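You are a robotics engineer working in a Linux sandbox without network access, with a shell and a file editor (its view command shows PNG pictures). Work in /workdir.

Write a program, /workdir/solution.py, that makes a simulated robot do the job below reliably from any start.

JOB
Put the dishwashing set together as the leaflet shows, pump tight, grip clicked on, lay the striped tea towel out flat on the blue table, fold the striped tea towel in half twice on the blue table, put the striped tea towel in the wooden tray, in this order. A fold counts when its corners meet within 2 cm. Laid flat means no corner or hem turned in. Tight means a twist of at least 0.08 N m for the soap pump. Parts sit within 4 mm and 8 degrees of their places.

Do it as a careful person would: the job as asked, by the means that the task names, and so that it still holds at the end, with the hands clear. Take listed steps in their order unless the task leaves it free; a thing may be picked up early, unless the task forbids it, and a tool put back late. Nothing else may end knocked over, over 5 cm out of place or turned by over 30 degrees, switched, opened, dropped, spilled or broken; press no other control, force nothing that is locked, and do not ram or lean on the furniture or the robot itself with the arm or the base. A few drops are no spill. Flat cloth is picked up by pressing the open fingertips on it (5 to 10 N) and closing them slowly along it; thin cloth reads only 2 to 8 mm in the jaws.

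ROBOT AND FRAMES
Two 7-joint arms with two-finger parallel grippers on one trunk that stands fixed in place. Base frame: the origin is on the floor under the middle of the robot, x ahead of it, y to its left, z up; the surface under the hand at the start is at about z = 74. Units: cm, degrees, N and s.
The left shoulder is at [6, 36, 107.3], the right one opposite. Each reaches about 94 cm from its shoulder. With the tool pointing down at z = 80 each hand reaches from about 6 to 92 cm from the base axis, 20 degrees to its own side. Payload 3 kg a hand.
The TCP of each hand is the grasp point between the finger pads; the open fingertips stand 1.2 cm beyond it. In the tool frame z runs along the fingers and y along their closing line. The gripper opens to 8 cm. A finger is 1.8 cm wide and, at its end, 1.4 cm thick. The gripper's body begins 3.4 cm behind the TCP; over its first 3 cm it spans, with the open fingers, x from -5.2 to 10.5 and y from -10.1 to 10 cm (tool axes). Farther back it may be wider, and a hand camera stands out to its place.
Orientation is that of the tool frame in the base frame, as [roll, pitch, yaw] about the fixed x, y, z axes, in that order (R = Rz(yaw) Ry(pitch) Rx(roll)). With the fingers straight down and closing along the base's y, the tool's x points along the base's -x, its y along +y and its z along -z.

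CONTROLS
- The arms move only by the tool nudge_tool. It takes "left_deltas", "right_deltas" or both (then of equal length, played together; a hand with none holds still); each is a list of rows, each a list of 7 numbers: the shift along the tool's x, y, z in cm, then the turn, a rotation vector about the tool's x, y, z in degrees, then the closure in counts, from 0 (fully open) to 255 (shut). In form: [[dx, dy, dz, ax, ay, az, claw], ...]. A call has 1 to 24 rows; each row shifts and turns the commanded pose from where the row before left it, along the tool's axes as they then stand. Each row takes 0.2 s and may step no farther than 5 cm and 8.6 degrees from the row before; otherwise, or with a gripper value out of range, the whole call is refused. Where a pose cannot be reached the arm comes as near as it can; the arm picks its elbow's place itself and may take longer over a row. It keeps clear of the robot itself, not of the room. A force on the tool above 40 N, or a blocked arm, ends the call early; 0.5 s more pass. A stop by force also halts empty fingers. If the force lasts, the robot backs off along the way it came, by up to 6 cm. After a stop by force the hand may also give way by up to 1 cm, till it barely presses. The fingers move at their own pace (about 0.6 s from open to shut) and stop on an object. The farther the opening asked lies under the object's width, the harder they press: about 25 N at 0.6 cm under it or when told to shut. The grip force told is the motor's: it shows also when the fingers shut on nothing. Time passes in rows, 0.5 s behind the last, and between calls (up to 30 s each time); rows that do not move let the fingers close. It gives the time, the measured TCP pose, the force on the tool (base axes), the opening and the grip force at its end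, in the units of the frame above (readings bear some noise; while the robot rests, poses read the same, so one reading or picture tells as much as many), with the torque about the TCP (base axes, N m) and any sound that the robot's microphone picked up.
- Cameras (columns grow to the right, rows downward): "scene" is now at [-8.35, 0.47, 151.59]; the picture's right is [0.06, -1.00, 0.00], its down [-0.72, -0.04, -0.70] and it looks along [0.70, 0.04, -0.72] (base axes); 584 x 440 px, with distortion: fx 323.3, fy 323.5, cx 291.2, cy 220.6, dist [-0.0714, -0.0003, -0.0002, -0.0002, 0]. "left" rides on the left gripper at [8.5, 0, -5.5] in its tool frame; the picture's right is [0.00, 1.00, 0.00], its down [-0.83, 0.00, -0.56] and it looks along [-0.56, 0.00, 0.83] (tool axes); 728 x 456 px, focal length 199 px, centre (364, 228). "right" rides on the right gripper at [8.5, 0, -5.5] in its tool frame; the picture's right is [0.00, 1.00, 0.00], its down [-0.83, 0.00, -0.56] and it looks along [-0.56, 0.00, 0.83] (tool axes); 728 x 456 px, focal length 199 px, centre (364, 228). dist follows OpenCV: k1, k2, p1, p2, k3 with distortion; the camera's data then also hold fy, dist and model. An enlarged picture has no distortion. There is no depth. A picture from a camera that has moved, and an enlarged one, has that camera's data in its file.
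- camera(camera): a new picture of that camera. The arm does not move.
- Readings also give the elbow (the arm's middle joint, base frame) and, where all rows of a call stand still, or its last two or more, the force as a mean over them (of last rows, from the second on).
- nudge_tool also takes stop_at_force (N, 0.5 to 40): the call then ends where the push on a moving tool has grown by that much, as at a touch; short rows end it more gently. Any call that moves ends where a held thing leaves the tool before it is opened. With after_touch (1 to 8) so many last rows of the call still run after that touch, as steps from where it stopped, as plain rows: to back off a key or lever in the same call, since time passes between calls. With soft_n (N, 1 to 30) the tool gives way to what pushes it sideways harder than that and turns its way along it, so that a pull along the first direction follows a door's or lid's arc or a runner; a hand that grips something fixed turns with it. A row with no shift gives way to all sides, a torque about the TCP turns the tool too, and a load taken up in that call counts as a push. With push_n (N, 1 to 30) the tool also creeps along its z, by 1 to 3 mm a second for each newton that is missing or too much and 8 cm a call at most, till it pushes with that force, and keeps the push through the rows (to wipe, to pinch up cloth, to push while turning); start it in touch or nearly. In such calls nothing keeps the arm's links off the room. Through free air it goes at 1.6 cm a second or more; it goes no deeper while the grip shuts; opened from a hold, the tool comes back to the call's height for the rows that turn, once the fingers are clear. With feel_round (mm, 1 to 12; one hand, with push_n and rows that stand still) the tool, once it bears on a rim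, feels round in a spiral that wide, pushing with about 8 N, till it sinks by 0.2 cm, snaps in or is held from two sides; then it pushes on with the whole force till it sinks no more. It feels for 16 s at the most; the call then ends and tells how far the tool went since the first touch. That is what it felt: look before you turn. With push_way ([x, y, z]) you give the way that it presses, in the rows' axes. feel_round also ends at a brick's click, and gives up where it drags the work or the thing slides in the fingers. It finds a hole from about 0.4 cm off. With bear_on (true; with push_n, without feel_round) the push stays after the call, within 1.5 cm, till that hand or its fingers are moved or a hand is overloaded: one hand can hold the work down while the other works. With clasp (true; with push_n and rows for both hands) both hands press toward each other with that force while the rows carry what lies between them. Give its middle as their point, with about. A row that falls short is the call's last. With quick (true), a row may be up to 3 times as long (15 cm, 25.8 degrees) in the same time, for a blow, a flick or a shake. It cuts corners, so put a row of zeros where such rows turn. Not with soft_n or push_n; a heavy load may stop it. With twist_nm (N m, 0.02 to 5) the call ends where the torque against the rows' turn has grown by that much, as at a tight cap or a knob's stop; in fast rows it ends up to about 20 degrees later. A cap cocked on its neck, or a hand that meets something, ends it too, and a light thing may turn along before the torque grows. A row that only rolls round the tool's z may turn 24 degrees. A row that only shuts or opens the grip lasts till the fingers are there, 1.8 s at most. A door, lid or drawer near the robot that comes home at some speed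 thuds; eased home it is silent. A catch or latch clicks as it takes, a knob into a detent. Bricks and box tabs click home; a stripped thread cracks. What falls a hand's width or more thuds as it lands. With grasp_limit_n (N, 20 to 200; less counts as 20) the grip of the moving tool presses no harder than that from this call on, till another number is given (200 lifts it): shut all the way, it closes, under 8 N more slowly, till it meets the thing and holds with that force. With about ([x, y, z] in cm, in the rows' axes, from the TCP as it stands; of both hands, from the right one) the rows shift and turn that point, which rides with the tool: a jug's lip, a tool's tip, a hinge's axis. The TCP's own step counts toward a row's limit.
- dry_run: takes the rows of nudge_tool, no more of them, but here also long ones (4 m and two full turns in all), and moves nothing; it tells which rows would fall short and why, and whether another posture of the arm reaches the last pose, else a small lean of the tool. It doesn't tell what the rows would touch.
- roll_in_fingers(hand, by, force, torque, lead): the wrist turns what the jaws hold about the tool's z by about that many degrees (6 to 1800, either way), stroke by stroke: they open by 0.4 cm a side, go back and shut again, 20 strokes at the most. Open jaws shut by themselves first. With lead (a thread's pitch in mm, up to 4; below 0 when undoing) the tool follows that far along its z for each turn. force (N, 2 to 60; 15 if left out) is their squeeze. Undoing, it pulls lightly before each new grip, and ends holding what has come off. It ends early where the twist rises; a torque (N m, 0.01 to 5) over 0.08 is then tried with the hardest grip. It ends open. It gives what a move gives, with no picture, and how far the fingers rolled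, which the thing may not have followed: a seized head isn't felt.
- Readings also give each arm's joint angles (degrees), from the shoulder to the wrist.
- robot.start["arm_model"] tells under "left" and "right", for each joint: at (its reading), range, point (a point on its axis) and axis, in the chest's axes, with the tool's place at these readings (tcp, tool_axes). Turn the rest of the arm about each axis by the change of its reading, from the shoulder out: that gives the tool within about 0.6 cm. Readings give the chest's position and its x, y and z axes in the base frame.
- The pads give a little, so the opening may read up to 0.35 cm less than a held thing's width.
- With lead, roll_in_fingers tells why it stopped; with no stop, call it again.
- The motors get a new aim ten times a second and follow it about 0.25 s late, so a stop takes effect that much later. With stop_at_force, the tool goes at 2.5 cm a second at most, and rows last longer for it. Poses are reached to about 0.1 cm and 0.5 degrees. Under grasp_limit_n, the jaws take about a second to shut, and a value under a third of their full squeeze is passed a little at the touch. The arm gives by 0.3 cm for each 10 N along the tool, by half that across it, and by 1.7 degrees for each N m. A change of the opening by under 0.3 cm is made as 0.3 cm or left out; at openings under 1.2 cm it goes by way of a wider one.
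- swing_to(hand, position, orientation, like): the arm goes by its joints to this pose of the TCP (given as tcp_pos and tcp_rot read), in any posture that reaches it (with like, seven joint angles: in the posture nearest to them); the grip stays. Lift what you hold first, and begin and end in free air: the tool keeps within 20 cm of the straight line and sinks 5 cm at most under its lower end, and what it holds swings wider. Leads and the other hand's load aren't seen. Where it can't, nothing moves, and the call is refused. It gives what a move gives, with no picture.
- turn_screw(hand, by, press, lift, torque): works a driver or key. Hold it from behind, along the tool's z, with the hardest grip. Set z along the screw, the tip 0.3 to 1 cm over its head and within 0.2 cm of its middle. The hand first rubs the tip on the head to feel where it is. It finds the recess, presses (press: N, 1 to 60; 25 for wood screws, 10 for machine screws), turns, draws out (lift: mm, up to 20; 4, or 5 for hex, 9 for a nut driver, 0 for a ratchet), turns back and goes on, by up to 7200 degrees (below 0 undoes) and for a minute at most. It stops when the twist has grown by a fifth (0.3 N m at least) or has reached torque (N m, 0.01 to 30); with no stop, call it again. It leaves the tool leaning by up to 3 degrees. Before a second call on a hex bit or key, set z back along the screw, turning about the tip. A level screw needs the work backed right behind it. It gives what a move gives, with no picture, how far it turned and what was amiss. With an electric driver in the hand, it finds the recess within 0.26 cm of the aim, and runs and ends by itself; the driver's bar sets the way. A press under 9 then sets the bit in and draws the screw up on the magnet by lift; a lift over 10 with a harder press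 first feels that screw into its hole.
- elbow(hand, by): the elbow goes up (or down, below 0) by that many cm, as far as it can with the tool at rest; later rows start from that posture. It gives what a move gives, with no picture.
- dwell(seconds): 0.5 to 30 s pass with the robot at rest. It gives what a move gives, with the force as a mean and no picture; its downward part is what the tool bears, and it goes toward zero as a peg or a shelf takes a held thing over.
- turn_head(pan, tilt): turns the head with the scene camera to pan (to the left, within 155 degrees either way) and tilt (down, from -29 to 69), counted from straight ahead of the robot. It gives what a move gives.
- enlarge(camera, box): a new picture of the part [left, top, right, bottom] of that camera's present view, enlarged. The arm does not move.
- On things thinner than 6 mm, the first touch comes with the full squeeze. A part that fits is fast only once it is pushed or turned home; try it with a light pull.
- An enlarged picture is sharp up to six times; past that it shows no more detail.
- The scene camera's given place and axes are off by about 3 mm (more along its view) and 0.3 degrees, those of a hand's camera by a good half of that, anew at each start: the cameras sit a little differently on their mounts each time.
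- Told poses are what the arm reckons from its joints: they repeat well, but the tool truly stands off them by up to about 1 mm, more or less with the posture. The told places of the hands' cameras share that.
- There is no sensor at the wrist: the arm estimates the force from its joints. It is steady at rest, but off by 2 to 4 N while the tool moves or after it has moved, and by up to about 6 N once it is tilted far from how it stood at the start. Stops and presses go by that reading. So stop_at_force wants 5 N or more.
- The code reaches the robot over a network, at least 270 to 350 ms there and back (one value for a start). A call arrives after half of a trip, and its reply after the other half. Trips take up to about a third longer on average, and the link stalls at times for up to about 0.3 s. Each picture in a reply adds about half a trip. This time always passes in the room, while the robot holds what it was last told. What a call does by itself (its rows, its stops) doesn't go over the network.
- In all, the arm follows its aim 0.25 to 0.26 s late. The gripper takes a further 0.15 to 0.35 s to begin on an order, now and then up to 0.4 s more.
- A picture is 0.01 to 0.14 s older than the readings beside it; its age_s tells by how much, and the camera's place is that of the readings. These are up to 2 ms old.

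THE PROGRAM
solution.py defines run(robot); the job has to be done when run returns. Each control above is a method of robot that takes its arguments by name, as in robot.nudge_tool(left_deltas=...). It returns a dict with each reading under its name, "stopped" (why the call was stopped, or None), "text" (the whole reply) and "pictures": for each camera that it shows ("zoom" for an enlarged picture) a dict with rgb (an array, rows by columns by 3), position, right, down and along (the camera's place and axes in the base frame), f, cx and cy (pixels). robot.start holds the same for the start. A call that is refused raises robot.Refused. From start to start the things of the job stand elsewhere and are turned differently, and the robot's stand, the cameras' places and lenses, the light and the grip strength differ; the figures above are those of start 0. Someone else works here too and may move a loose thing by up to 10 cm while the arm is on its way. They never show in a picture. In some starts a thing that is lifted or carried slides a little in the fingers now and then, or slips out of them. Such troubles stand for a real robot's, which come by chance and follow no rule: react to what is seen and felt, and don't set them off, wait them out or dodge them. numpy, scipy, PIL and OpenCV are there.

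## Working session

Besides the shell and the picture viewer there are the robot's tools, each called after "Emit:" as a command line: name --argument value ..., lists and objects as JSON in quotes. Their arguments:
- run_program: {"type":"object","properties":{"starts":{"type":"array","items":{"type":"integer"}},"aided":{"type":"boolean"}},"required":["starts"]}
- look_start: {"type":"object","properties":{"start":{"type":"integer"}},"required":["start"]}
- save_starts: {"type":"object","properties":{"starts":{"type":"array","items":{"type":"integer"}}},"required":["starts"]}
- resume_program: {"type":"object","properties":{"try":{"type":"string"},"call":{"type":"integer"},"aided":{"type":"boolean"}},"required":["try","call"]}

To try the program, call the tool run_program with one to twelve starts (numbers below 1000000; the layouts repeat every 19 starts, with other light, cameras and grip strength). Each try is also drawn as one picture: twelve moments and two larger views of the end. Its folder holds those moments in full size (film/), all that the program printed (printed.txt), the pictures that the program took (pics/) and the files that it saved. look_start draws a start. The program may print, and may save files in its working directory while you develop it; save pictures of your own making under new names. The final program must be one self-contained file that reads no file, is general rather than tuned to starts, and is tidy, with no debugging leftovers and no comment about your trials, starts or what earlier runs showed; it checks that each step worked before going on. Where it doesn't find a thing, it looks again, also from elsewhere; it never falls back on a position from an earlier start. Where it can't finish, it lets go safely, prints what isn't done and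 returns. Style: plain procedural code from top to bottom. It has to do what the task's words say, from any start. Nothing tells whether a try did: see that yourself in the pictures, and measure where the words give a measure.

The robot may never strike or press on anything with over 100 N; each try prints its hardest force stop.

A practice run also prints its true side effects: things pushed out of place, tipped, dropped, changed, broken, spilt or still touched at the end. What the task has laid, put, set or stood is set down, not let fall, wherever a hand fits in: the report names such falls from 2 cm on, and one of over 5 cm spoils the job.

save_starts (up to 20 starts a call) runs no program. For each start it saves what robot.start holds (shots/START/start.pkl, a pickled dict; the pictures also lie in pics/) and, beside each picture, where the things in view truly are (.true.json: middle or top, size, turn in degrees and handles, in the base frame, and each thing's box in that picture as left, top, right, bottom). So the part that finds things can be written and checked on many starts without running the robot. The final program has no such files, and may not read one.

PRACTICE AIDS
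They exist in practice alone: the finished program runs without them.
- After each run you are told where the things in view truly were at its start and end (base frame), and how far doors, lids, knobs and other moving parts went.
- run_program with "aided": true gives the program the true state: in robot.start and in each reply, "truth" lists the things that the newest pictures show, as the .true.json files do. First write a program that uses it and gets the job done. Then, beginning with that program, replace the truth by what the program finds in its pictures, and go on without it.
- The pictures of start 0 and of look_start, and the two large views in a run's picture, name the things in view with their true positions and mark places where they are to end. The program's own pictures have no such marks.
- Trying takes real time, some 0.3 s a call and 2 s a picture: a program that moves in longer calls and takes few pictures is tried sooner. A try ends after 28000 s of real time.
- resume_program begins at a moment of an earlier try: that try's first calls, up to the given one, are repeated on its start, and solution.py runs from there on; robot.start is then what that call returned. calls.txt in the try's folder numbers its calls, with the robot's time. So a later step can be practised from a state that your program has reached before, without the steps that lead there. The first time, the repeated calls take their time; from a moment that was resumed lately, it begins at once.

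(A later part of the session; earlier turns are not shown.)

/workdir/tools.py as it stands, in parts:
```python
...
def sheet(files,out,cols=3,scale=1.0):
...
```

```bash
cd /workdir; cat runs/023_start18/log.txt | cut -c1-230; cat runs/023_start18/printed.txt | tail; rm -f v.png; python -c "
from tools import *; import glob
sheet(sorted(glob.glob('runs/023_start18/snap*.jpg')),'v.png',4,1)"
```

```text
 715.2 table ((39.9, 99.9), (-65.0, 55.0)) leaflet None [41.1 -28.3 74.3] [72.5 -28.3 74.1] [72.1 16.7 74.5] [41.1 16.4 74.1] open 0.99 top 74.6
 725.3 find tray 0.78 e[0.02 -0.01 0.00]
 735.4 chart #0 area 1.05 [41.1 -28.3 74.3] [72.5 -28.3 74.1] [72.1 16.7 74.5] [41.1 16.4 74.1] open 0.99 top 74.6
 735.4 flat [45.8 45.2 45.4 45.4 45.4 45.6 45.4 45.8 45.8 45.6 45.8 45.4] [31.8 31.8 32.0 32.2 32.0 32.2 32.2 32.1 32.4 32.4 32.2 32.6]
 735.4 take left [56.7 15.3 75.3 -89.4 -0.0 -0.0] 0.0 6
 735.4 take right [57.2 -27.3 75.3 90.6 -0.0 -0.0] -0.0 6
 748.7 pressed l z75.48 F7.7 r z75.38 F9.3
 754.9 pinch 0.25 0.25 [43.8 -28.8 74.3] [70.1 -28.3 74.1] [69.8 16.9 74.6] [43.5 16.6 74.1] open 0.88 top 76.7
 754.9 middle left [14.5 14.4 14.3 14.4 14.7 15.1 15.1 14.8 nan nan] [0.0 0.0 0.0 0.0 0.1 0.5 0.6 0.5 nan nan]
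 754.9 middle right [14.1 14.1 14.1 14.0 14.0 14.9 14.8 14.5 nan nan] [0.2 0.3 0.3 0.2 0.1 0.3 0.4 0.5 nan nan]
 776.3 released ('left', 'right') {'wipe': array([4.5, 0. ])} [49.4 -28.6 75.8] [50.4 -28.0 75.2] [49.9 16.8 74.1] [49.2 16.7 74.1] open 0.51 top 75.8
 784.3 chart #1 area 0.52 [49.4 -28.6 75.8] [50.4 -28.0 75.2] [49.9 16.8 74.1] [49.2 16.7 74.1] open 0.51 top 75.8
 784.3 flat [46.3 46.1 45.9 45.9 45.4 45.5 45.9 45.9 45.5 45.5 45.9 45.9] [16.2 16.0 16.2 16.2 16.0 15.8 16.0 15.8 16.0 15.8 15.8 15.8]
 784.3 folded [46.4 16.7] [46.3 46.0 46.0 45.8 45.6 45.6 45.9 45.8 45.4 45.4 45.8 45.8] [16.2 16.0 16.2 16.2 16.0 15.8 16.0 15.8 16.0 15.8 15.8 15.8]
 790.1 take right [56.7 -6.3 75.3 0.8 -0.0 -0.0] -0.0 8
 799.9 pressed r z75.44 F7.5
 803.8 pinch 0.31 [50.2 -25.1 75.8] [51.2 -24.4 75.3] [50.4 13.8 74.1] [49.8 11.8 74.1] open 0.42 top 77.8
 803.8 middle right [19.2 19.0 nan nan nan nan nan nan nan nan] [-0.2 -0.2 nan nan nan nan nan nan nan nan]
 810.7    ! nudge_tool  ['right hand out of reach, approached as far as the arm can: row 6 (row 6: joint 1 at its end (1 is at the shoulder); short by 0.4 cm and 0.0 degrees)']
 812.0    ! nudge_tool  ['right hand out of reach, approached as far as the arm can: row 2 (row 2: joint 1 at its end (1 is at the shoulder); short by 1.8 cm and 0.0 degrees)']
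 812.0   miss drape [1.8]
 831.1 released ('right',) {'wipe': array([ 0. , -4.5])} [49.2 -8.1 74.1] [53.2 -7.0 74.1] [50.6 -1.1 74.1] [53.0 -1.7 74.5] open 0.26 top 77.4
 833.8 find tray 0.80 e[0.04 0.02 0.00]
 843.7 chart #2 area 0.27 [49.2 -8.1 74.1] [53.2 -7.0 74.1] [50.6 -1.1 74.1] [53.0 -1.7 74.5] open 0.26 top 77.4
 843.7 folded [24.3 16.2] [22.8 23.4 23.9 23.9 23.6 23.8 23.7 23.7 23.8 24.0 24.1 23.7] [15.5 15.6 15.4 15.8 15.9 16.1 16.0 16.2 16.1 15.7 15.4 15.0]
 849.6 take right [56.9 -19.3 75.3 -3.8 -0.0 0.0] 4.0 8
 859.5 pressed r z75.60 F7.1
 862.0 pinch 1.54 [49.6 -6.0 74.1] [53.2 -5.2 74.1] [51.3 0.5 74.1] [53.6 -0.7 74.5] open 0.21 top 78.7
 885.1 released ('right',) {} [45.1 -39.7 77.5] [50.8 -49.8 74.6] [48.0 -52.1 74.6] [48.9 -51.0 74.8] open 0.25 top 79.3
 889.2 find tray 0.33 e[0.00 0.04 -0.00]
 892.3 chart #3 area 0.24 [45.1 -39.7 77.5] [50.8 -49.8 74.6] [48.0 -52.1 74.6] [48.9 -51.0 74.8] open 0.25 top 79.3
 892.3 folded [22.9 21.1] [6.4 9.7 13.3 16.4 18.7 21.6 21.9 21.9 21.1 20.9 20.3 19.4] [14.1 15.2 16.8 17.1 17.5 18.3 19.7 20.5 18.4 14.8 10.8 8.1]
 892.3 folded [22.9 21.1] [6.4 9.7 13.3 16.4 18.7 21.6 21.9 21.9 21.1 20.9 20.3 19.4] [14.1 15.2 16.8 17.1 17.5 18.3 19.7 20.5 18.4 14.8 10.8 8.1]
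 892.3 SETBACK the right hand cannot get at the towel
 894.9 find tray 0.33 e[0.10 0.00 -0.00]
 904.9 chart #4 area 0.20 [45.1 -39.7 77.5] [50.8 -49.8 74.6] [48.0 -52.1 74.6] [48.9 -51.0 74.8] open 0.25 top 79.3
 904.9 SETBACK the right hand cannot get at the towel
 914.7 find tray 0.33 e[-0.00 0.02 -0.00]
 924.6 chart #5 area 0.20 [45.1 -39.7 77.5] [50.8 -49.8 74.6] [48.0 -52.1 74.6] [48.9 -51.0 74.8] open 0.25 top 79.3
 924.6 SETBACK the right hand cannot get at the towel
 933.6 find tray 0.34 e[0.02 0.01 0.00]
 943.4 chart #6 area 0.19 [45.1 -39.7 77.5] [50.8 -49.8 74.6] [48.0 -52.1 74.6] [48.9 -51.0 74.8] open 0.25 top 79.3
 943.4 SETBACK the right hand cannot get at the towel
 952.9 find tray 0.31 e[0.01 0.02 0.00]
 962.5 chart #7 area 0.20 [45.1 -39.7 77.5] [50.8 -49.8 74.6] [48.0 -52.1 74.6] [48.9 -51.0 74.8] open 0.25 top 79.3
 962.5 SETBACK the right hand cannot get at the towel
 971.7 find tray 0.32 e[-0.00 -0.02 -0.00]
 982.3 chart #8 area 0.19 [45.1 -39.7 77.5] [50.8 -49.8 74.6] [48.0 -52.1 74.6] [48.9 -51.0 74.8] open 0.25 top 79.3
 982.3 SETBACK the right hand cannot get at the towel
 991.8 find tray 0.35 e[0.02 0.01 -0.00]
1001.5 chart #9 area 0.20 [45.1 -39.7 77.5] [50.8 -49.8 74.6] [48.0 -52.1 74.6] [48.9 -51.0 74.8] open 0.25 top 79.3
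1001.5 SETBACK the right hand cannot get at the towel
1010.9 find tray 0.31 e[0.04 0.06 -0.00]
1020.7 chart #10 area 0.20 [45.1 -39.7 77.5] [50.8 -49.8 74.6] [48.0 -52.1 74.6] [48.9 -51.0 74.8] open 0.25 top 79.3
1020.7 SETBACK the right hand cannot get at the towel
1030.7 find tray 0.32 e[0.03 -0.01 0.00]
1041.4 chart #11 area 0.20 [45.1 -39.7 77.5] [50.8 -49.8 74.6] [48.0 -52.1 74.6] [48.9 -51.0 74.8] open 0.25 top 79.3
1041.4 SETBACK the right hand cannot get at the towel
1051.4 find tray 0.31 e[0.04 0.01 0.00]
1061.8 chart #12 area 0.20 [45.1 -39.7 77.5] [50.8 -49.8 74.6] [48.0 -52.1 74.6] [48.9 -51.0 74.8] open 0.25 top 79.3
1061.8 SETBACK the right hand cannot get at the towel
1071.6 find tray 0.32 e[0.03 -0.01 0.00]
1082.3 chart #13 area 0.20 [45.1 -39.7 77.5] [50.8 -49.8 74.6] [48.0 -52.1 74.6] [48.9 -51.0 74.8] open 0.25 top 79.3
1082.3 SETBACK the right hand cannot get at the towel
1092.5 find tray 0.33 e[0.05 0.02 -0.00]
1103.2 chart #14 area 0.20 [45.1 -39.7 77.5] [50.8 -49.8 74.6] [48.0 -52.1 74.6] [48.9 -51.0 74.8] open 0.25 top 79.3
1103.2 SETBACK the right hand cannot get at the towel
1113.2 find tray 0.33 e[0.04 0.03 0.00]
1123.7 chart #15 area 0.20 [45.1 -39.7 77.5] [50.8 -49.8 74.6] [48.0 -52.1 74.6] [48.9 -51.0 74.8] open 0.25 top 79.3
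1123.7 SETBACK the right hand cannot get at the towel
1134.0 find tray 0.36 e[0.05 0.03 0.00]
1144.5 chart #16 area 0.20 [45.1 -39.7 77.5] [50.8 -49.8 74.6] [48.0 -52.1 74.6] [48.9 -51.0 74.8] open 0.25 top 79.3
1144.5 SETBACK the right hand cannot get at the towel
1154.3 find tray 0.31 e[0.06 0.00 0.00]
1164.4 chart #17 area 0.20 [45.1 -39.7 77.5] [50.8 -49.8 74.6] [48.0 -52.1 74.6] [48.9 -51.0 74.8] open 0.25 top 79.3
1164.4 SETBACK the right hand cannot get at the towel
1175.1 find tray 0.34 e[0.06 0.00 -0.00]
1186.0 chart #18 area 0.19 [45.1 -39.7 77.5] [50.8 -49.8 74.6] [48.0 -52.1 74.6] [48.9 -51.0 74.8] open 0.25 top 79.3
1186.0 SETBACK the right hand cannot get at the towel
1196.0 find tray 0.32 e[0.00 0.01 0.00]
1206.8 chart #19 area 0.20 [45.1 -39.7 77.5] [50.8 -49.8 74.6] [48.0 -52.1 74.6] [48.9 -51.0 74.8] open 0.25 top 79.3
1206.8 SETBACK the right hand cannot get at the towel
1216.7 find tray 0.35 e[0.02 0.01 0.00]
1226.5 chart #20 area 0.20 [45.1 -39.7 77.5] [50.8 -49.8 74.6] [48.0 -52.1 74.6] [48.9 -51.0 74.8] open 0.25 top 79.3
1226.5 SETBACK the right hand cannot get at the towel
1235.5 find tray 0.34 e[0.06 0.00 -0.00]
1246.3 chart #21 area 0.20 [45.1 -39.7 77.5] [50.8 -49.8 74.6] [48.0 -52.1 74.6] [48.9 -51.0 74.8] open 0.25 top 79.3
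1246.3 SETBACK the right hand cannot get at the towel
1255.6 find tray 0.35 e[0.04 0.02 0.00]
1265.9 chart #22 area 0.20 [45.1 -39.7 77.5] [50.8 -49.8 74.6] [48.0 -52.1 74.6] [48.9 -51.0 74.8] open 0.25 top 79.3
1265.9 SETBACK the right hand cannot get at the towel
1275.8 find tray 0.31 e[0.03 -0.00 -0.00]
1285.9 chart #23 area 0.20 [45.1 -39.7 77.5] [50.8 -49.8 74.6] [48.0 -52.1 74.6] [48.9 -51.0 74.8] open 0.25 top 79.3
1285.9 SETBACK the right hand cannot get at the towel
1285.9 DONE set() [45.1 -39.7 77.5] [50.8 -49.8 74.6] [48.0 -52.1 74.6] [48.9 -51.0 74.8] open 0.25 top 79.3
```

```bash
cd /workdir && ls src dev && wc -l src/*.py
```

```text
dev:
aid.py
e1.py
e10.py
e11.py
e12.py
e12m.py
e13.py
e14.py
e15.py
e2.py
e3.py
e4.py
e5.py
e6.py
e7.py
e8.py
e9.py
lay.py
lib0.py
mock.py
t21.py
towel.py
x.py

src:
a_geom.py
b_models.py
c_fit.py
c_gfind.py
d_motion.py
e_plan.py
f_atowel.py
f_look.py
g_take.py
h_set.py
i_cloth.py
j_spread.py
k_fold.py
  129 src/a_geom.py
   74 src/b_models.py
  112 src/c_fit.py
  178 src/c_gfind.py
  108 src/d_motion.py
   72 src/e_plan.py
   10 src/f_atowel.py
  164 src/f_look.py
  251 src/g_take.py
  294 src/h_set.py
  143 src/i_cloth.py
  296 src/j_spread.py
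  125 src/k_fold.py
 1956 total
```

```bash
cd /workdir && cat src/j_spread.py src/k_fold.py
```

```text
# ---------------------------------------------------------------- handling cloth

INSET = 1.2
HALF_FINGER = 0.7
CORNER_PINCH = 5.0
TOUCHING = TABLE + 1.3
OTHER = {"left": "right", "right": "left"}
INWARD = {"left": -90.0, "right": 90.0}

# A pinch: the tool's pose and the opening as the fingertips touch, and how far the hand slides along its y while
# they close. At an edge it slides so that the inner finger stands still and the outer one draws the hem in.
Pinch = namedtuple("Pinch", "pose width slide camera_out")
holding = {}


def spot(depth, width, height=0.0):
    """The place so far behind the table's front edge, to the left of the tray's rim, and over the fingertips' touch."""
    return np.array([world["table"][0][0] + depth, world["tray rim"] + width, TOUCHING + height])


def in_range(hand, pose):
    return 23 < arm_stretch(hand, pose) < 68


def reaching(hand, position, yaw):
    """The pose with the fingers down, or leaning from or to the shoulder as little as the arm needs to get there."""
    upright = pointing_down(position, yaw)
    twist = wrist_turn(hand, upright)
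    rotation = pointing_down([0, 0, 0], yaw + np.clip(twist, -135, 135) - twist)
    axis = np.cross([*unit(position[:2] - SHOULDERS[hand]), 0], [0, 0, 1])
    poses = [shift(*position) @ turn(*lean * axis) @ rotation for lean in sorted(range(-30, 72, 2), key=abs)]
    return next((pose for pose in poses if in_range(hand, pose)), poses[-1])


def hand_points(pose):
    shares = np.indices((5, 9, 4)).reshape(3, -1).T / [4, 8, 3]
    return apply(pose, np.concatenate([low + shares * np.subtract(high, low) for low, high in HAND_BOXES]))


def plan_pinch(hand, centre, closing, camera_side, width, slide=0.0, other=None):
    """A pinch about the centre with the fingers closing, and the hand sliding, that way; or None.

    The camera goes to its side if the wrist allows. The hand tilts as far as it has to for reach and for room.
    """
    points = obstacles() if other is None else np.r_[obstacles(), hand_points(other)]
    points = points[points[:, 2] > TABLE + 0.8]
    sides = sorted((1, -1), key=lambda side: side * (closing[1] * camera_side[0] - closing[0] * camera_side[1]))
    for side in sides:
        for tilt in sorted(range(-18, 40, 3), key=abs):
            pose = pointing_down([*centre, TOUCHING], heading(side * closing) - 90, tilt)
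            pose[:2, 3] -= 1.2 * pose[:2, 2]
            stops = pose, raised(pose, 5), pose @ shift(y=side * slide)
            if (abs(wrist_turn(hand, pose)) < 142 and all(in_range(hand, stop) for stop in stops)
                    and min(clearance(stop, HAND_BOXES, points) for stop in stops) > 1
                    and clearance(pose, finger_boxes(0, width), points) > 0.2):
                return Pinch(pose, width, side * slide, side == sides[0])
    return None


def pinch_at_edge(hand, outer, inward, camera_side, width, other=None):
    """The pinch in which the outer fingertip starts at that place and draws the cloth inward; or None."""
    return plan_pinch(hand, outer + (width / 2 + HALF_FINGER) * inward, inward, camera_side, width, width / 2, other)


def pinch_at_tip(hand, chart, tip, other=None):
    """The pinch that takes the towel by this tip, with both fingertips on cloth; or None."""
    if tip.score > CORNER_LIKE:
        outer, inward, away = tip.place + INSET * (tip.long + tip.short), tip.short, -tip.long
    else:
        deep = chart.origin + CELL * np.argwhere(ndimage.binary_erosion(chart.cloth, iterations=int(1.8 / CELL)))
        distances = np.linalg.norm(deep - tip.place, axis=1)
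        outer = deep[distances.argmin()]
        inward, away = unit(deep[distances < distances.min() + 7].mean(0) - outer), SHOULDERS[hand] - outer
    return pinch_at_edge(hand, outer, inward, away, CORNER_PINCH, other)


def move_both(goals, step=4.0, **options):
    """Moves the hands together, each to its goal. Gives why they stopped early, or None."""
    count = max(len(between(hand, tool(hand), goal, step)) for hand, goal in goals.items())
    return play({hand: between(hand, tool(hand), goal, count=count) for hand, goal in goals.items()}, **options)


def press_along(shifts, widths, force):
    """Presses on the cloth while each hand moves by its shift, in the tool's axes, and the fingers go through the widths."""
    rows = {hand + "_deltas": [[*map(float, np.divide(offset, len(widths))), 0, 0, 0, claw_for(width)] for width in widths]
            for hand, offset in shifts.items()}
    state["claw"].update(dict.fromkeys(shifts, claw_for(widths[-1])))
    command("nudge_tool", **rows, push_n=force, grasp_limit_n=200)


def press_on(poses, width, force):
    """Brings the fingertips, that far apart, down on the cloth till they press with the force."""
    for hand, pose in poses.items():
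        state["claw"][hand] = claw_for(width)
        travel(hand, raised(pose, 7))
    move_both({hand: raised(pose, 2) for hand, pose in poses.items()}, step=2.0)
    move_both({hand: raised(pose, 0.2) for hand, pose in poses.items()}, step=0.6, stop_at_force=6)
    for _ in range(3):
        press_along(dict.fromkeys(poses, (0, 0, 0)), [width] * 4, force)
        if min(state["reading"][hand + "_contact_force"][2] for hand in poses) > force - 2.5:
            break
    note("pressed", *poses)


def off_middle(hand):
    """How far along the tool's y the middle between the towel's edges lies from the shut fingers, as their camera sees it."""
    view, steps, reaches = look(hand), np.arange(6, 26, 0.1), []
    level = pointing_down([*apply(tool(hand), [0, 0, 1.2])[:2], TABLE + 0.3], yaw_of(hand))
    for side in (1, -1):
        pixels = project(view, apply(level, [[(x, side * step, 0) for step in steps] for x in np.arange(-6.5, 3.1, 0.5)]))
        ends = ndimage.minimum_filter1d(~cloth_coloured(view, pixels), 5, axis=1).argmax(1)
        reaches.append(np.where((ends > 0) & inside(view, pixels[np.arange(len(ends)), ends], 12), steps[ends], np.nan))
    offsets = (reaches[0] - reaches[1]) / 2
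    note("middle", hand, fmt(reaches[0][::2], 1), fmt(offsets[::2], 1))
    return np.nanmedian(offsets) if np.isfinite(offsets).any() else 0.0


def take_hold(pinches, centred=False):
    """Presses the open fingertips on the cloth, closes them along it and lifts it a little.

    A pinch is undone and made anew if it has caught too little or, where it has to be centred, is off the middle.
    """
    if not all(pinches.values()):
        raise Setback("the hands cannot get at the towel")
    holding.update(pinches)
    hands, width = list(pinches), max(pinch.width for pinch in pinches.values())
    for force in (8, 10, 10, 10):
        for hand, pinch in pinches.items():
            note("take", hand, fmt(pose_numbers(hand, pinch.pose), 1), pinch.slide, width)
        press_on({hand: pinch.pose for hand, pinch in pinches.items()}, width, force)
        press_along({hand: (0, pinch.slide, 0) for hand, pinch in pinches.items()}, np.linspace(width, 0, 9)[1:], force)
        note("pinch", *pinches)
        offsets = {hand: off_middle(hand) if centred else 0.0 for hand in pinches}
        pinches = {hand: pinch._replace(pose=pinch.pose @ shift(y=np.clip(offsets[hand], -3, 3)))
                   for hand, pinch in pinches.items() if opening(hand) < 0.15 or abs(offsets[hand]) > 0.35}
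        if not pinches:
            return carry_cloth({hand: raised(tool(hand), 3) for hand in hands}, step=1.5)
        press_along({hand: (0, -0.8 * pinch.slide, 0) for hand, pinch in pinches.items()}, np.linspace(0, 0.8 * width, 6)[1:], 5)
        move_both({hand: raised(tool(hand), 4) for hand in pinches})
    raise Setback("the fingers got no good hold of the towel")


def carry_cloth(goals, step=4.0, **options):
    stopped = move_both(goals, step, **options)
    if any(opening(hand) < 0.1 for hand in goals) or (stopped and not options):
        raise Setback(f"the towel slipped or was held fast: {stopped}")


def yaw_of(hand):
    return pose_numbers(hand, tool(hand))[3]


def lifted(hand, height):
    return reaching(hand, tool(hand)[:3, 3] + [0, 0, height], yaw_of(hand))


def release(*hands, wipe=(0, 0)):
    """Opens the fingers, moves them on by the wipe so that what they held falls that way, and lifts the hands."""
    for hand in hands:
        del holding[hand]
        state["claw"][hand] = claw_for(max(opening(hand), 3.5))
    play({hand: [tool(hand)] * 3 for hand in hands})
    if np.any(wipe):
        move_both({hand: shift(*wipe) @ tool(hand) for hand in hands}, step=1.0)
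    move_both({hand: raised(tool(hand), 4) for hand in hands}, step=2.0)
    move_both({hand: lifted(hand, 8) for hand in hands})


def stand_back(hand):
    if np.linalg.norm(tool(hand)[:3, 3] - PARKED[hand][:3, 3]) > 2:
        move(hand, lifted(hand, max(100 - tool(hand)[2, 3], 0)), PARKED[hand])


def see_towel(hand="left", height=0.2):
    """Looks down on the towel with that hand: the left over the towel's place, the right over the tray; then elsewhere."""
    places = [("left", spot(17, 24)), ("right", spot(20, -11)), ("left", spot(17, 55)), ("right", spot(38, 10))]
    for hand, (x, y, _) in sorted(places, key=lambda place: place is not places[hand == "right"]):
        if hand in holding:
            continue
        if OTHER[hand] not in holding:
            stand_back(OTHER[hand])
        travel(hand, overhead(hand, x, y, 34))
        view = look(hand, [x, y, TABLE], 25)
        view["blockers"] += [(dict(solids=[box(*zip(*corners)) for corners in HAND_BOXES + finger_boxes(0, 1)]), tool(OTHER[hand]))]
        chart = chart_of(view, height)
        if chart.cloth.sum() * CELL ** 2 > 80:
            tips = tips_of(chart)
            note("chart", view, chart, tips)
            return chart, tips
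    raise Setback("the towel was not seen")


# ---------------------------------------------------------------- laying the towel out

LEFT = LENGTH + 2.5
HANGING = WIDTH - INSET - HALF_FINGER - CORNER_PINCH


def string_out():
    """Lets the towel hang from the right hand, then draws it along the table, so that its lowest corner trails."""
    carry_cloth({"right": lifted("right", 28)})
    for width, height in ((38, 54), (38, 50), (16, 30), (-12, 8)):
        carry_cloth({"right": reaching("right", spot(16, width, height), 60)}, step=3.0)


def side_by_side(depth, height, span):
    """The poses in which the hands hold the towel up along the table, the left one over its left edge."""
    poses = {}
    for hand, width in (("left", LEFT - INSET), ("right", LEFT - INSET - span)):
        yaw = INWARD[hand] if holding[hand].camera_out else -INWARD[hand]
        poses[hand] = reaching(hand, spot(depth, width, height), yaw)
    return poses


def stretch():
    """Lifts the towel by both pinches and draws it taut. Gives the span between the hands."""
    span = max(np.linalg.norm(tool("left")[:2, 3] - tool("right")[:2, 3]) - 4, 24)
    carry_cloth({hand: lifted(hand, 8) for hand in holding})
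    carry_cloth(side_by_side(16, 38, span))
    carry_cloth(side_by_side(16, 38, np.hypot(LENGTH, WIDTH)), stop_at_force=6)
    span = np.linalg.norm(tool("left")[:3, 3] - tool("right")[:3, 3]) - 0.7
    note("span", span)
    carry_cloth(side_by_side(16, 38, span))
    return span


def lay_down(span, end):
    """Lays the hanging towel down by drawing it across the table, till the hands are at that depth."""
    way = np.sign(end - 16)
    carry_cloth(side_by_side(16 - 14 * way, HANGING + 2, span))
    carry_cloth(side_by_side(16 + 11 * way, 4.5, span), step=2.5)
    carry_cloth(side_by_side(end, 4 + 0.7 * way, span), step=1.5)


def spread(span):
    """Lays the towel, held by a long edge, out flat.

    The held hem would end up tucked under. So it is let go past the table's front edge, where it falls open,
    and the towel is then drawn back under the fingertips.
    """
    lay_down(span, -0.5)
    release("left", "right")
    ends = {hand: plan_pinch(hand, spot(30, LEFT - width)[:2], np.array([0, 1]), np.array([-1, 0]), 6)
            for hand, width in (("left", 7), ("right", LENGTH - 7))}
    if not all(ends.values()):
        raise Setback("the hands have no room to draw the towel back")
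    press_on({hand: shift(x=-12) @ end.pose for hand, end in ends.items()}, 6, 6)
    press_along({hand: 12 * end.pose[0, :3] for hand, end in ends.items()}, [6] * 15, 6)
    move_both({hand: raised(tool(hand), 8) for hand in ends}, step=2.0)


def take_first(hand, chart, tips):
    """Pinches the first of the tips that the hand can get at. Gives that tip."""
    other = tool(OTHER[hand]) if OTHER[hand] in holding else None
    for tip in tips:
        pinch = pinch_at_tip(hand, chart, tip, other)
        if pinch:
            note("tip", fmt(tip.place, 1), "%.2f" % tip.score)
            if other is None:
                stand_back(OTHER[hand])
            take_hold({hand: pinch})
            return tip
    raise Setback(f"the {hand} hand cannot get at the towel")


def lay_by_edge(chart, tips):
    """If a long edge lies open from corner to corner, lays the towel anew by it. Gives whether one did."""
    edges = [(left, right) for left in tips for right in tips if left.place[1] > right.place[1] + 20 and left.yellow == right.yellow
             and leads_to(chart, left, right.place) and leads_to(chart, right, left.place)]
    for left, right in sorted(edges, key=lambda edge: -edge[0].score - edge[1].score):
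        pinches = {"left": pinch_at_tip("left", chart, left), "right": pinch_at_tip("right", chart, right)}
        if all(pinches.values()):
            take_hold(pinches)
            spread(stretch())
            return True
    return False


def open_out(chart, tips):
    """Takes a corner, finds the other end of its long edge, and lays the towel out by both."""
    first = take_first("right", chart, sorted(tips, key=lambda tip: -tip.score - 0.004 * tip.place[1]))
    single = first.score > 0.7 and opening("right") < 0.36
    string_out()
    way = -np.sign(np.linalg.det([first.long, first.short]))
    for attempt in range(3 if single else 0):
        chart, tips = see_towel()
        held = tool("right")[:2, 3]
        ends = sorted((tip for tip in tips if np.linalg.norm(tip.place - held) > 24),
                      key=lambda tip: -np.linalg.norm(tip.place - held) - 8 * tip.score - 50 * leads_to(chart, tip, held))
        take_first("left", chart, ends)
        span = stretch()
        if LENGTH - 6 < span < LENGTH - 0.5:
            return spread(span)
        lay_down(span, 16 + 12 * way * (-1) ** attempt)
        release("left")
    release("right")
# ---------------------------------------------------------------- folding the towel and putting it away

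ROUNDS = 24


def short_ends(corners, way):
    """The middles of the towel's two ends, first the one that lies farther along the way."""
    return sorted([(corners[1] + corners[2]) / 2, (corners[3] + corners[0]) / 2], key=lambda end: -end @ way)


def drape(hanging, end, way, turned, stops):
    """Lifts the towel till it hangs free, turns it, and lays it down by drawing it along the way.

    The pinches' middle goes through the stops, each so far short of the end and so high.
    """
    middle = np.mean([tool(hand)[:2, 3] for hand in holding], axis=0)
    offsets = {hand: shift(*tool(hand)[:2, 3] - middle) @ shift(*-pinch.pose[:2, 3]) @ pinch.pose for hand, pinch in holding.items()}

    def poses_at(place, height, angle):
        poses = {hand: shift(*place, height) @ turn(z=angle) @ offset for hand, offset in offsets.items()}
        return {hand: pose if in_range(hand, pose) else reaching(hand, pose[:3, 3], heading(pose[:2, 1]) - 90)
                for hand, pose in poses.items()}

    carry_cloth(poses_at(middle, hanging + 5, 0), step=2.5)
    carry_cloth(poses_at(end - stops[0][0] * way, hanging + 5, turned), step=2.5)
    for short, height in stops:
        carry_cloth(poses_at(end - short * way, height, turned), step=2.0)


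def fold(pinches, size, end, way, drawn):
    """Folds the towel at the pinches: its halves hang back to back, and are laid down and drawn on that far, to the end."""
    take_hold(pinches, centred=True)
    hanging = (size - pinches["right"].width) / 2
    turned = wrap(heading(way) - heading(pinches["right"].pose[:2, 1]), 180)
    drape(hanging, end, way, turned, [(hanging + drawn, hanging + 1.5), (drawn - 3, 2.5), (0, 1.0)])
    release(*pinches, wipe=4.5 * way)


def fold_along(corners):
    """Lays the flat towel's long edges on each other."""
    left, right = short_ends(corners, [0, 1])
    inward = unit(right - left)
    across = np.array([-inward[1], inward[0]])
    pinches = {"left": plan_pinch("left", left + 1.4 * inward, across, -inward, 6),
               "right": plan_pinch("right", right - 1.4 * inward, across, inward, 6)}
    fold(pinches, WIDTH, spot(23, LEFT - LENGTH / 2)[:2], np.array([1, 0]), 10)


def fold_across(corners):
    """Lays the once folded towel's ends on each other, with the crease to the right."""
    left, right = short_ends(corners, [0, 1])
    stand_back("left")
    fold({"right": plan_pinch("right", (left + right) / 2, unit(right - left), np.array([-1, 0]), 8)},
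         LENGTH, spot(17, 11)[:2], np.array([0, -1]), 9)


def see_tray():
    """Notes where the tray is now."""
    stand_back("left")
    for offset in ((0, 0), (-6, 8), (6, -8)):
        x, y = middle_of("tray")[:2] + offset
        if find([look_down("right", x, y, 34)], "tray", around((x, y), 14)):
            return
    raise Setback("the tray was not found")


def put_in_tray(corners, closed):
    """Takes the folded towel by its closed end, which lies that way, and lays it in the tray. Gives that way then."""
    stand_back("left")
    end, other = short_ends(corners, closed)
    inward = unit(other - end)
    pinch = pinch_at_edge("right", end + 1.7 * inward, inward, np.array([-1, 0]), 8)
    take_hold({"right": pinch})
    tray, hanging = world["things"]["tray"], LENGTH / 2 - 2.5 - HALF_FINGER - pinch.width
    turned = min((wrap(heading(side * tray[:2, 0]) - heading(-inward)) for side in (1, -1)),
                 key=lambda angle: abs(wrist_turn("right", shift(*tray[:2, 3]) @ turn(z=angle) @ shift(*-end) @ pinch.pose)))
    way = -turn(z=turned)[:2, :2] @ inward
    end = tray[:2, 3] + way * (hanging - LENGTH / 4)
    drape(hanging, end, way, turned, [(hanging + 1.5, hanging + 2), (2, 3.5), (3.5, 1.0)])
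    press_along({"right": (0, 0, 0)}, [0] * 3, 5)
    press_along({"right": (0, -pinch.slide - 3.5 * np.sign(pinch.slide), 0)}, np.linspace(0, pinch.width, 11)[1:], 5)
    release("right")
    return way


def lies_in_tray(chart):
    tray = world["things"]["tray"]
    return (np.abs((rim_points(chart) - tray[:2, 3]) @ tray[:2, :2]) < [14.3, 10.8]).all()


def do_towel(done):
    """Looks at the towel again and again, and each time takes the next step from how it lies. Notes the steps done."""
    world["towel"] = np.zeros((0, 3))
    tried, closed, unsure = 0, None, True
    for _ in range(ROUNDS):
        try:
            if unsure or tried >= 2:
                unsure = False
                see_tray()
            chart, tips = see_towel("right" if tried == 3 else "left", 0.2 + 0.4 * tried)
            corners = flat_corners(chart, tips)
            if tried >= 2 and lies_folded(chart, LENGTH / 2):
                done.add("fold")
                if lies_in_tray(chart):
                    done.add("tray")
                    return
                tried = 3
                closed = put_in_tray(oblong(chart), closed)
            elif tried >= 1 and lies_folded(chart, LENGTH):
                tried, closed = 2, np.array([0, -1])
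                fold_across(oblong(chart))
            elif corners is not None:
                done.add("flat")
                tried = 1
                fold_along(corners)
            else:
                done -= {"flat", "fold"}
                tried = 0
                if not lay_by_edge(chart, tips):
                    open_out(chart, tips)
        except Setback as setback:
            note("SETBACK", setback)
            unsure = True
            if holding:
                release(*holding)
```

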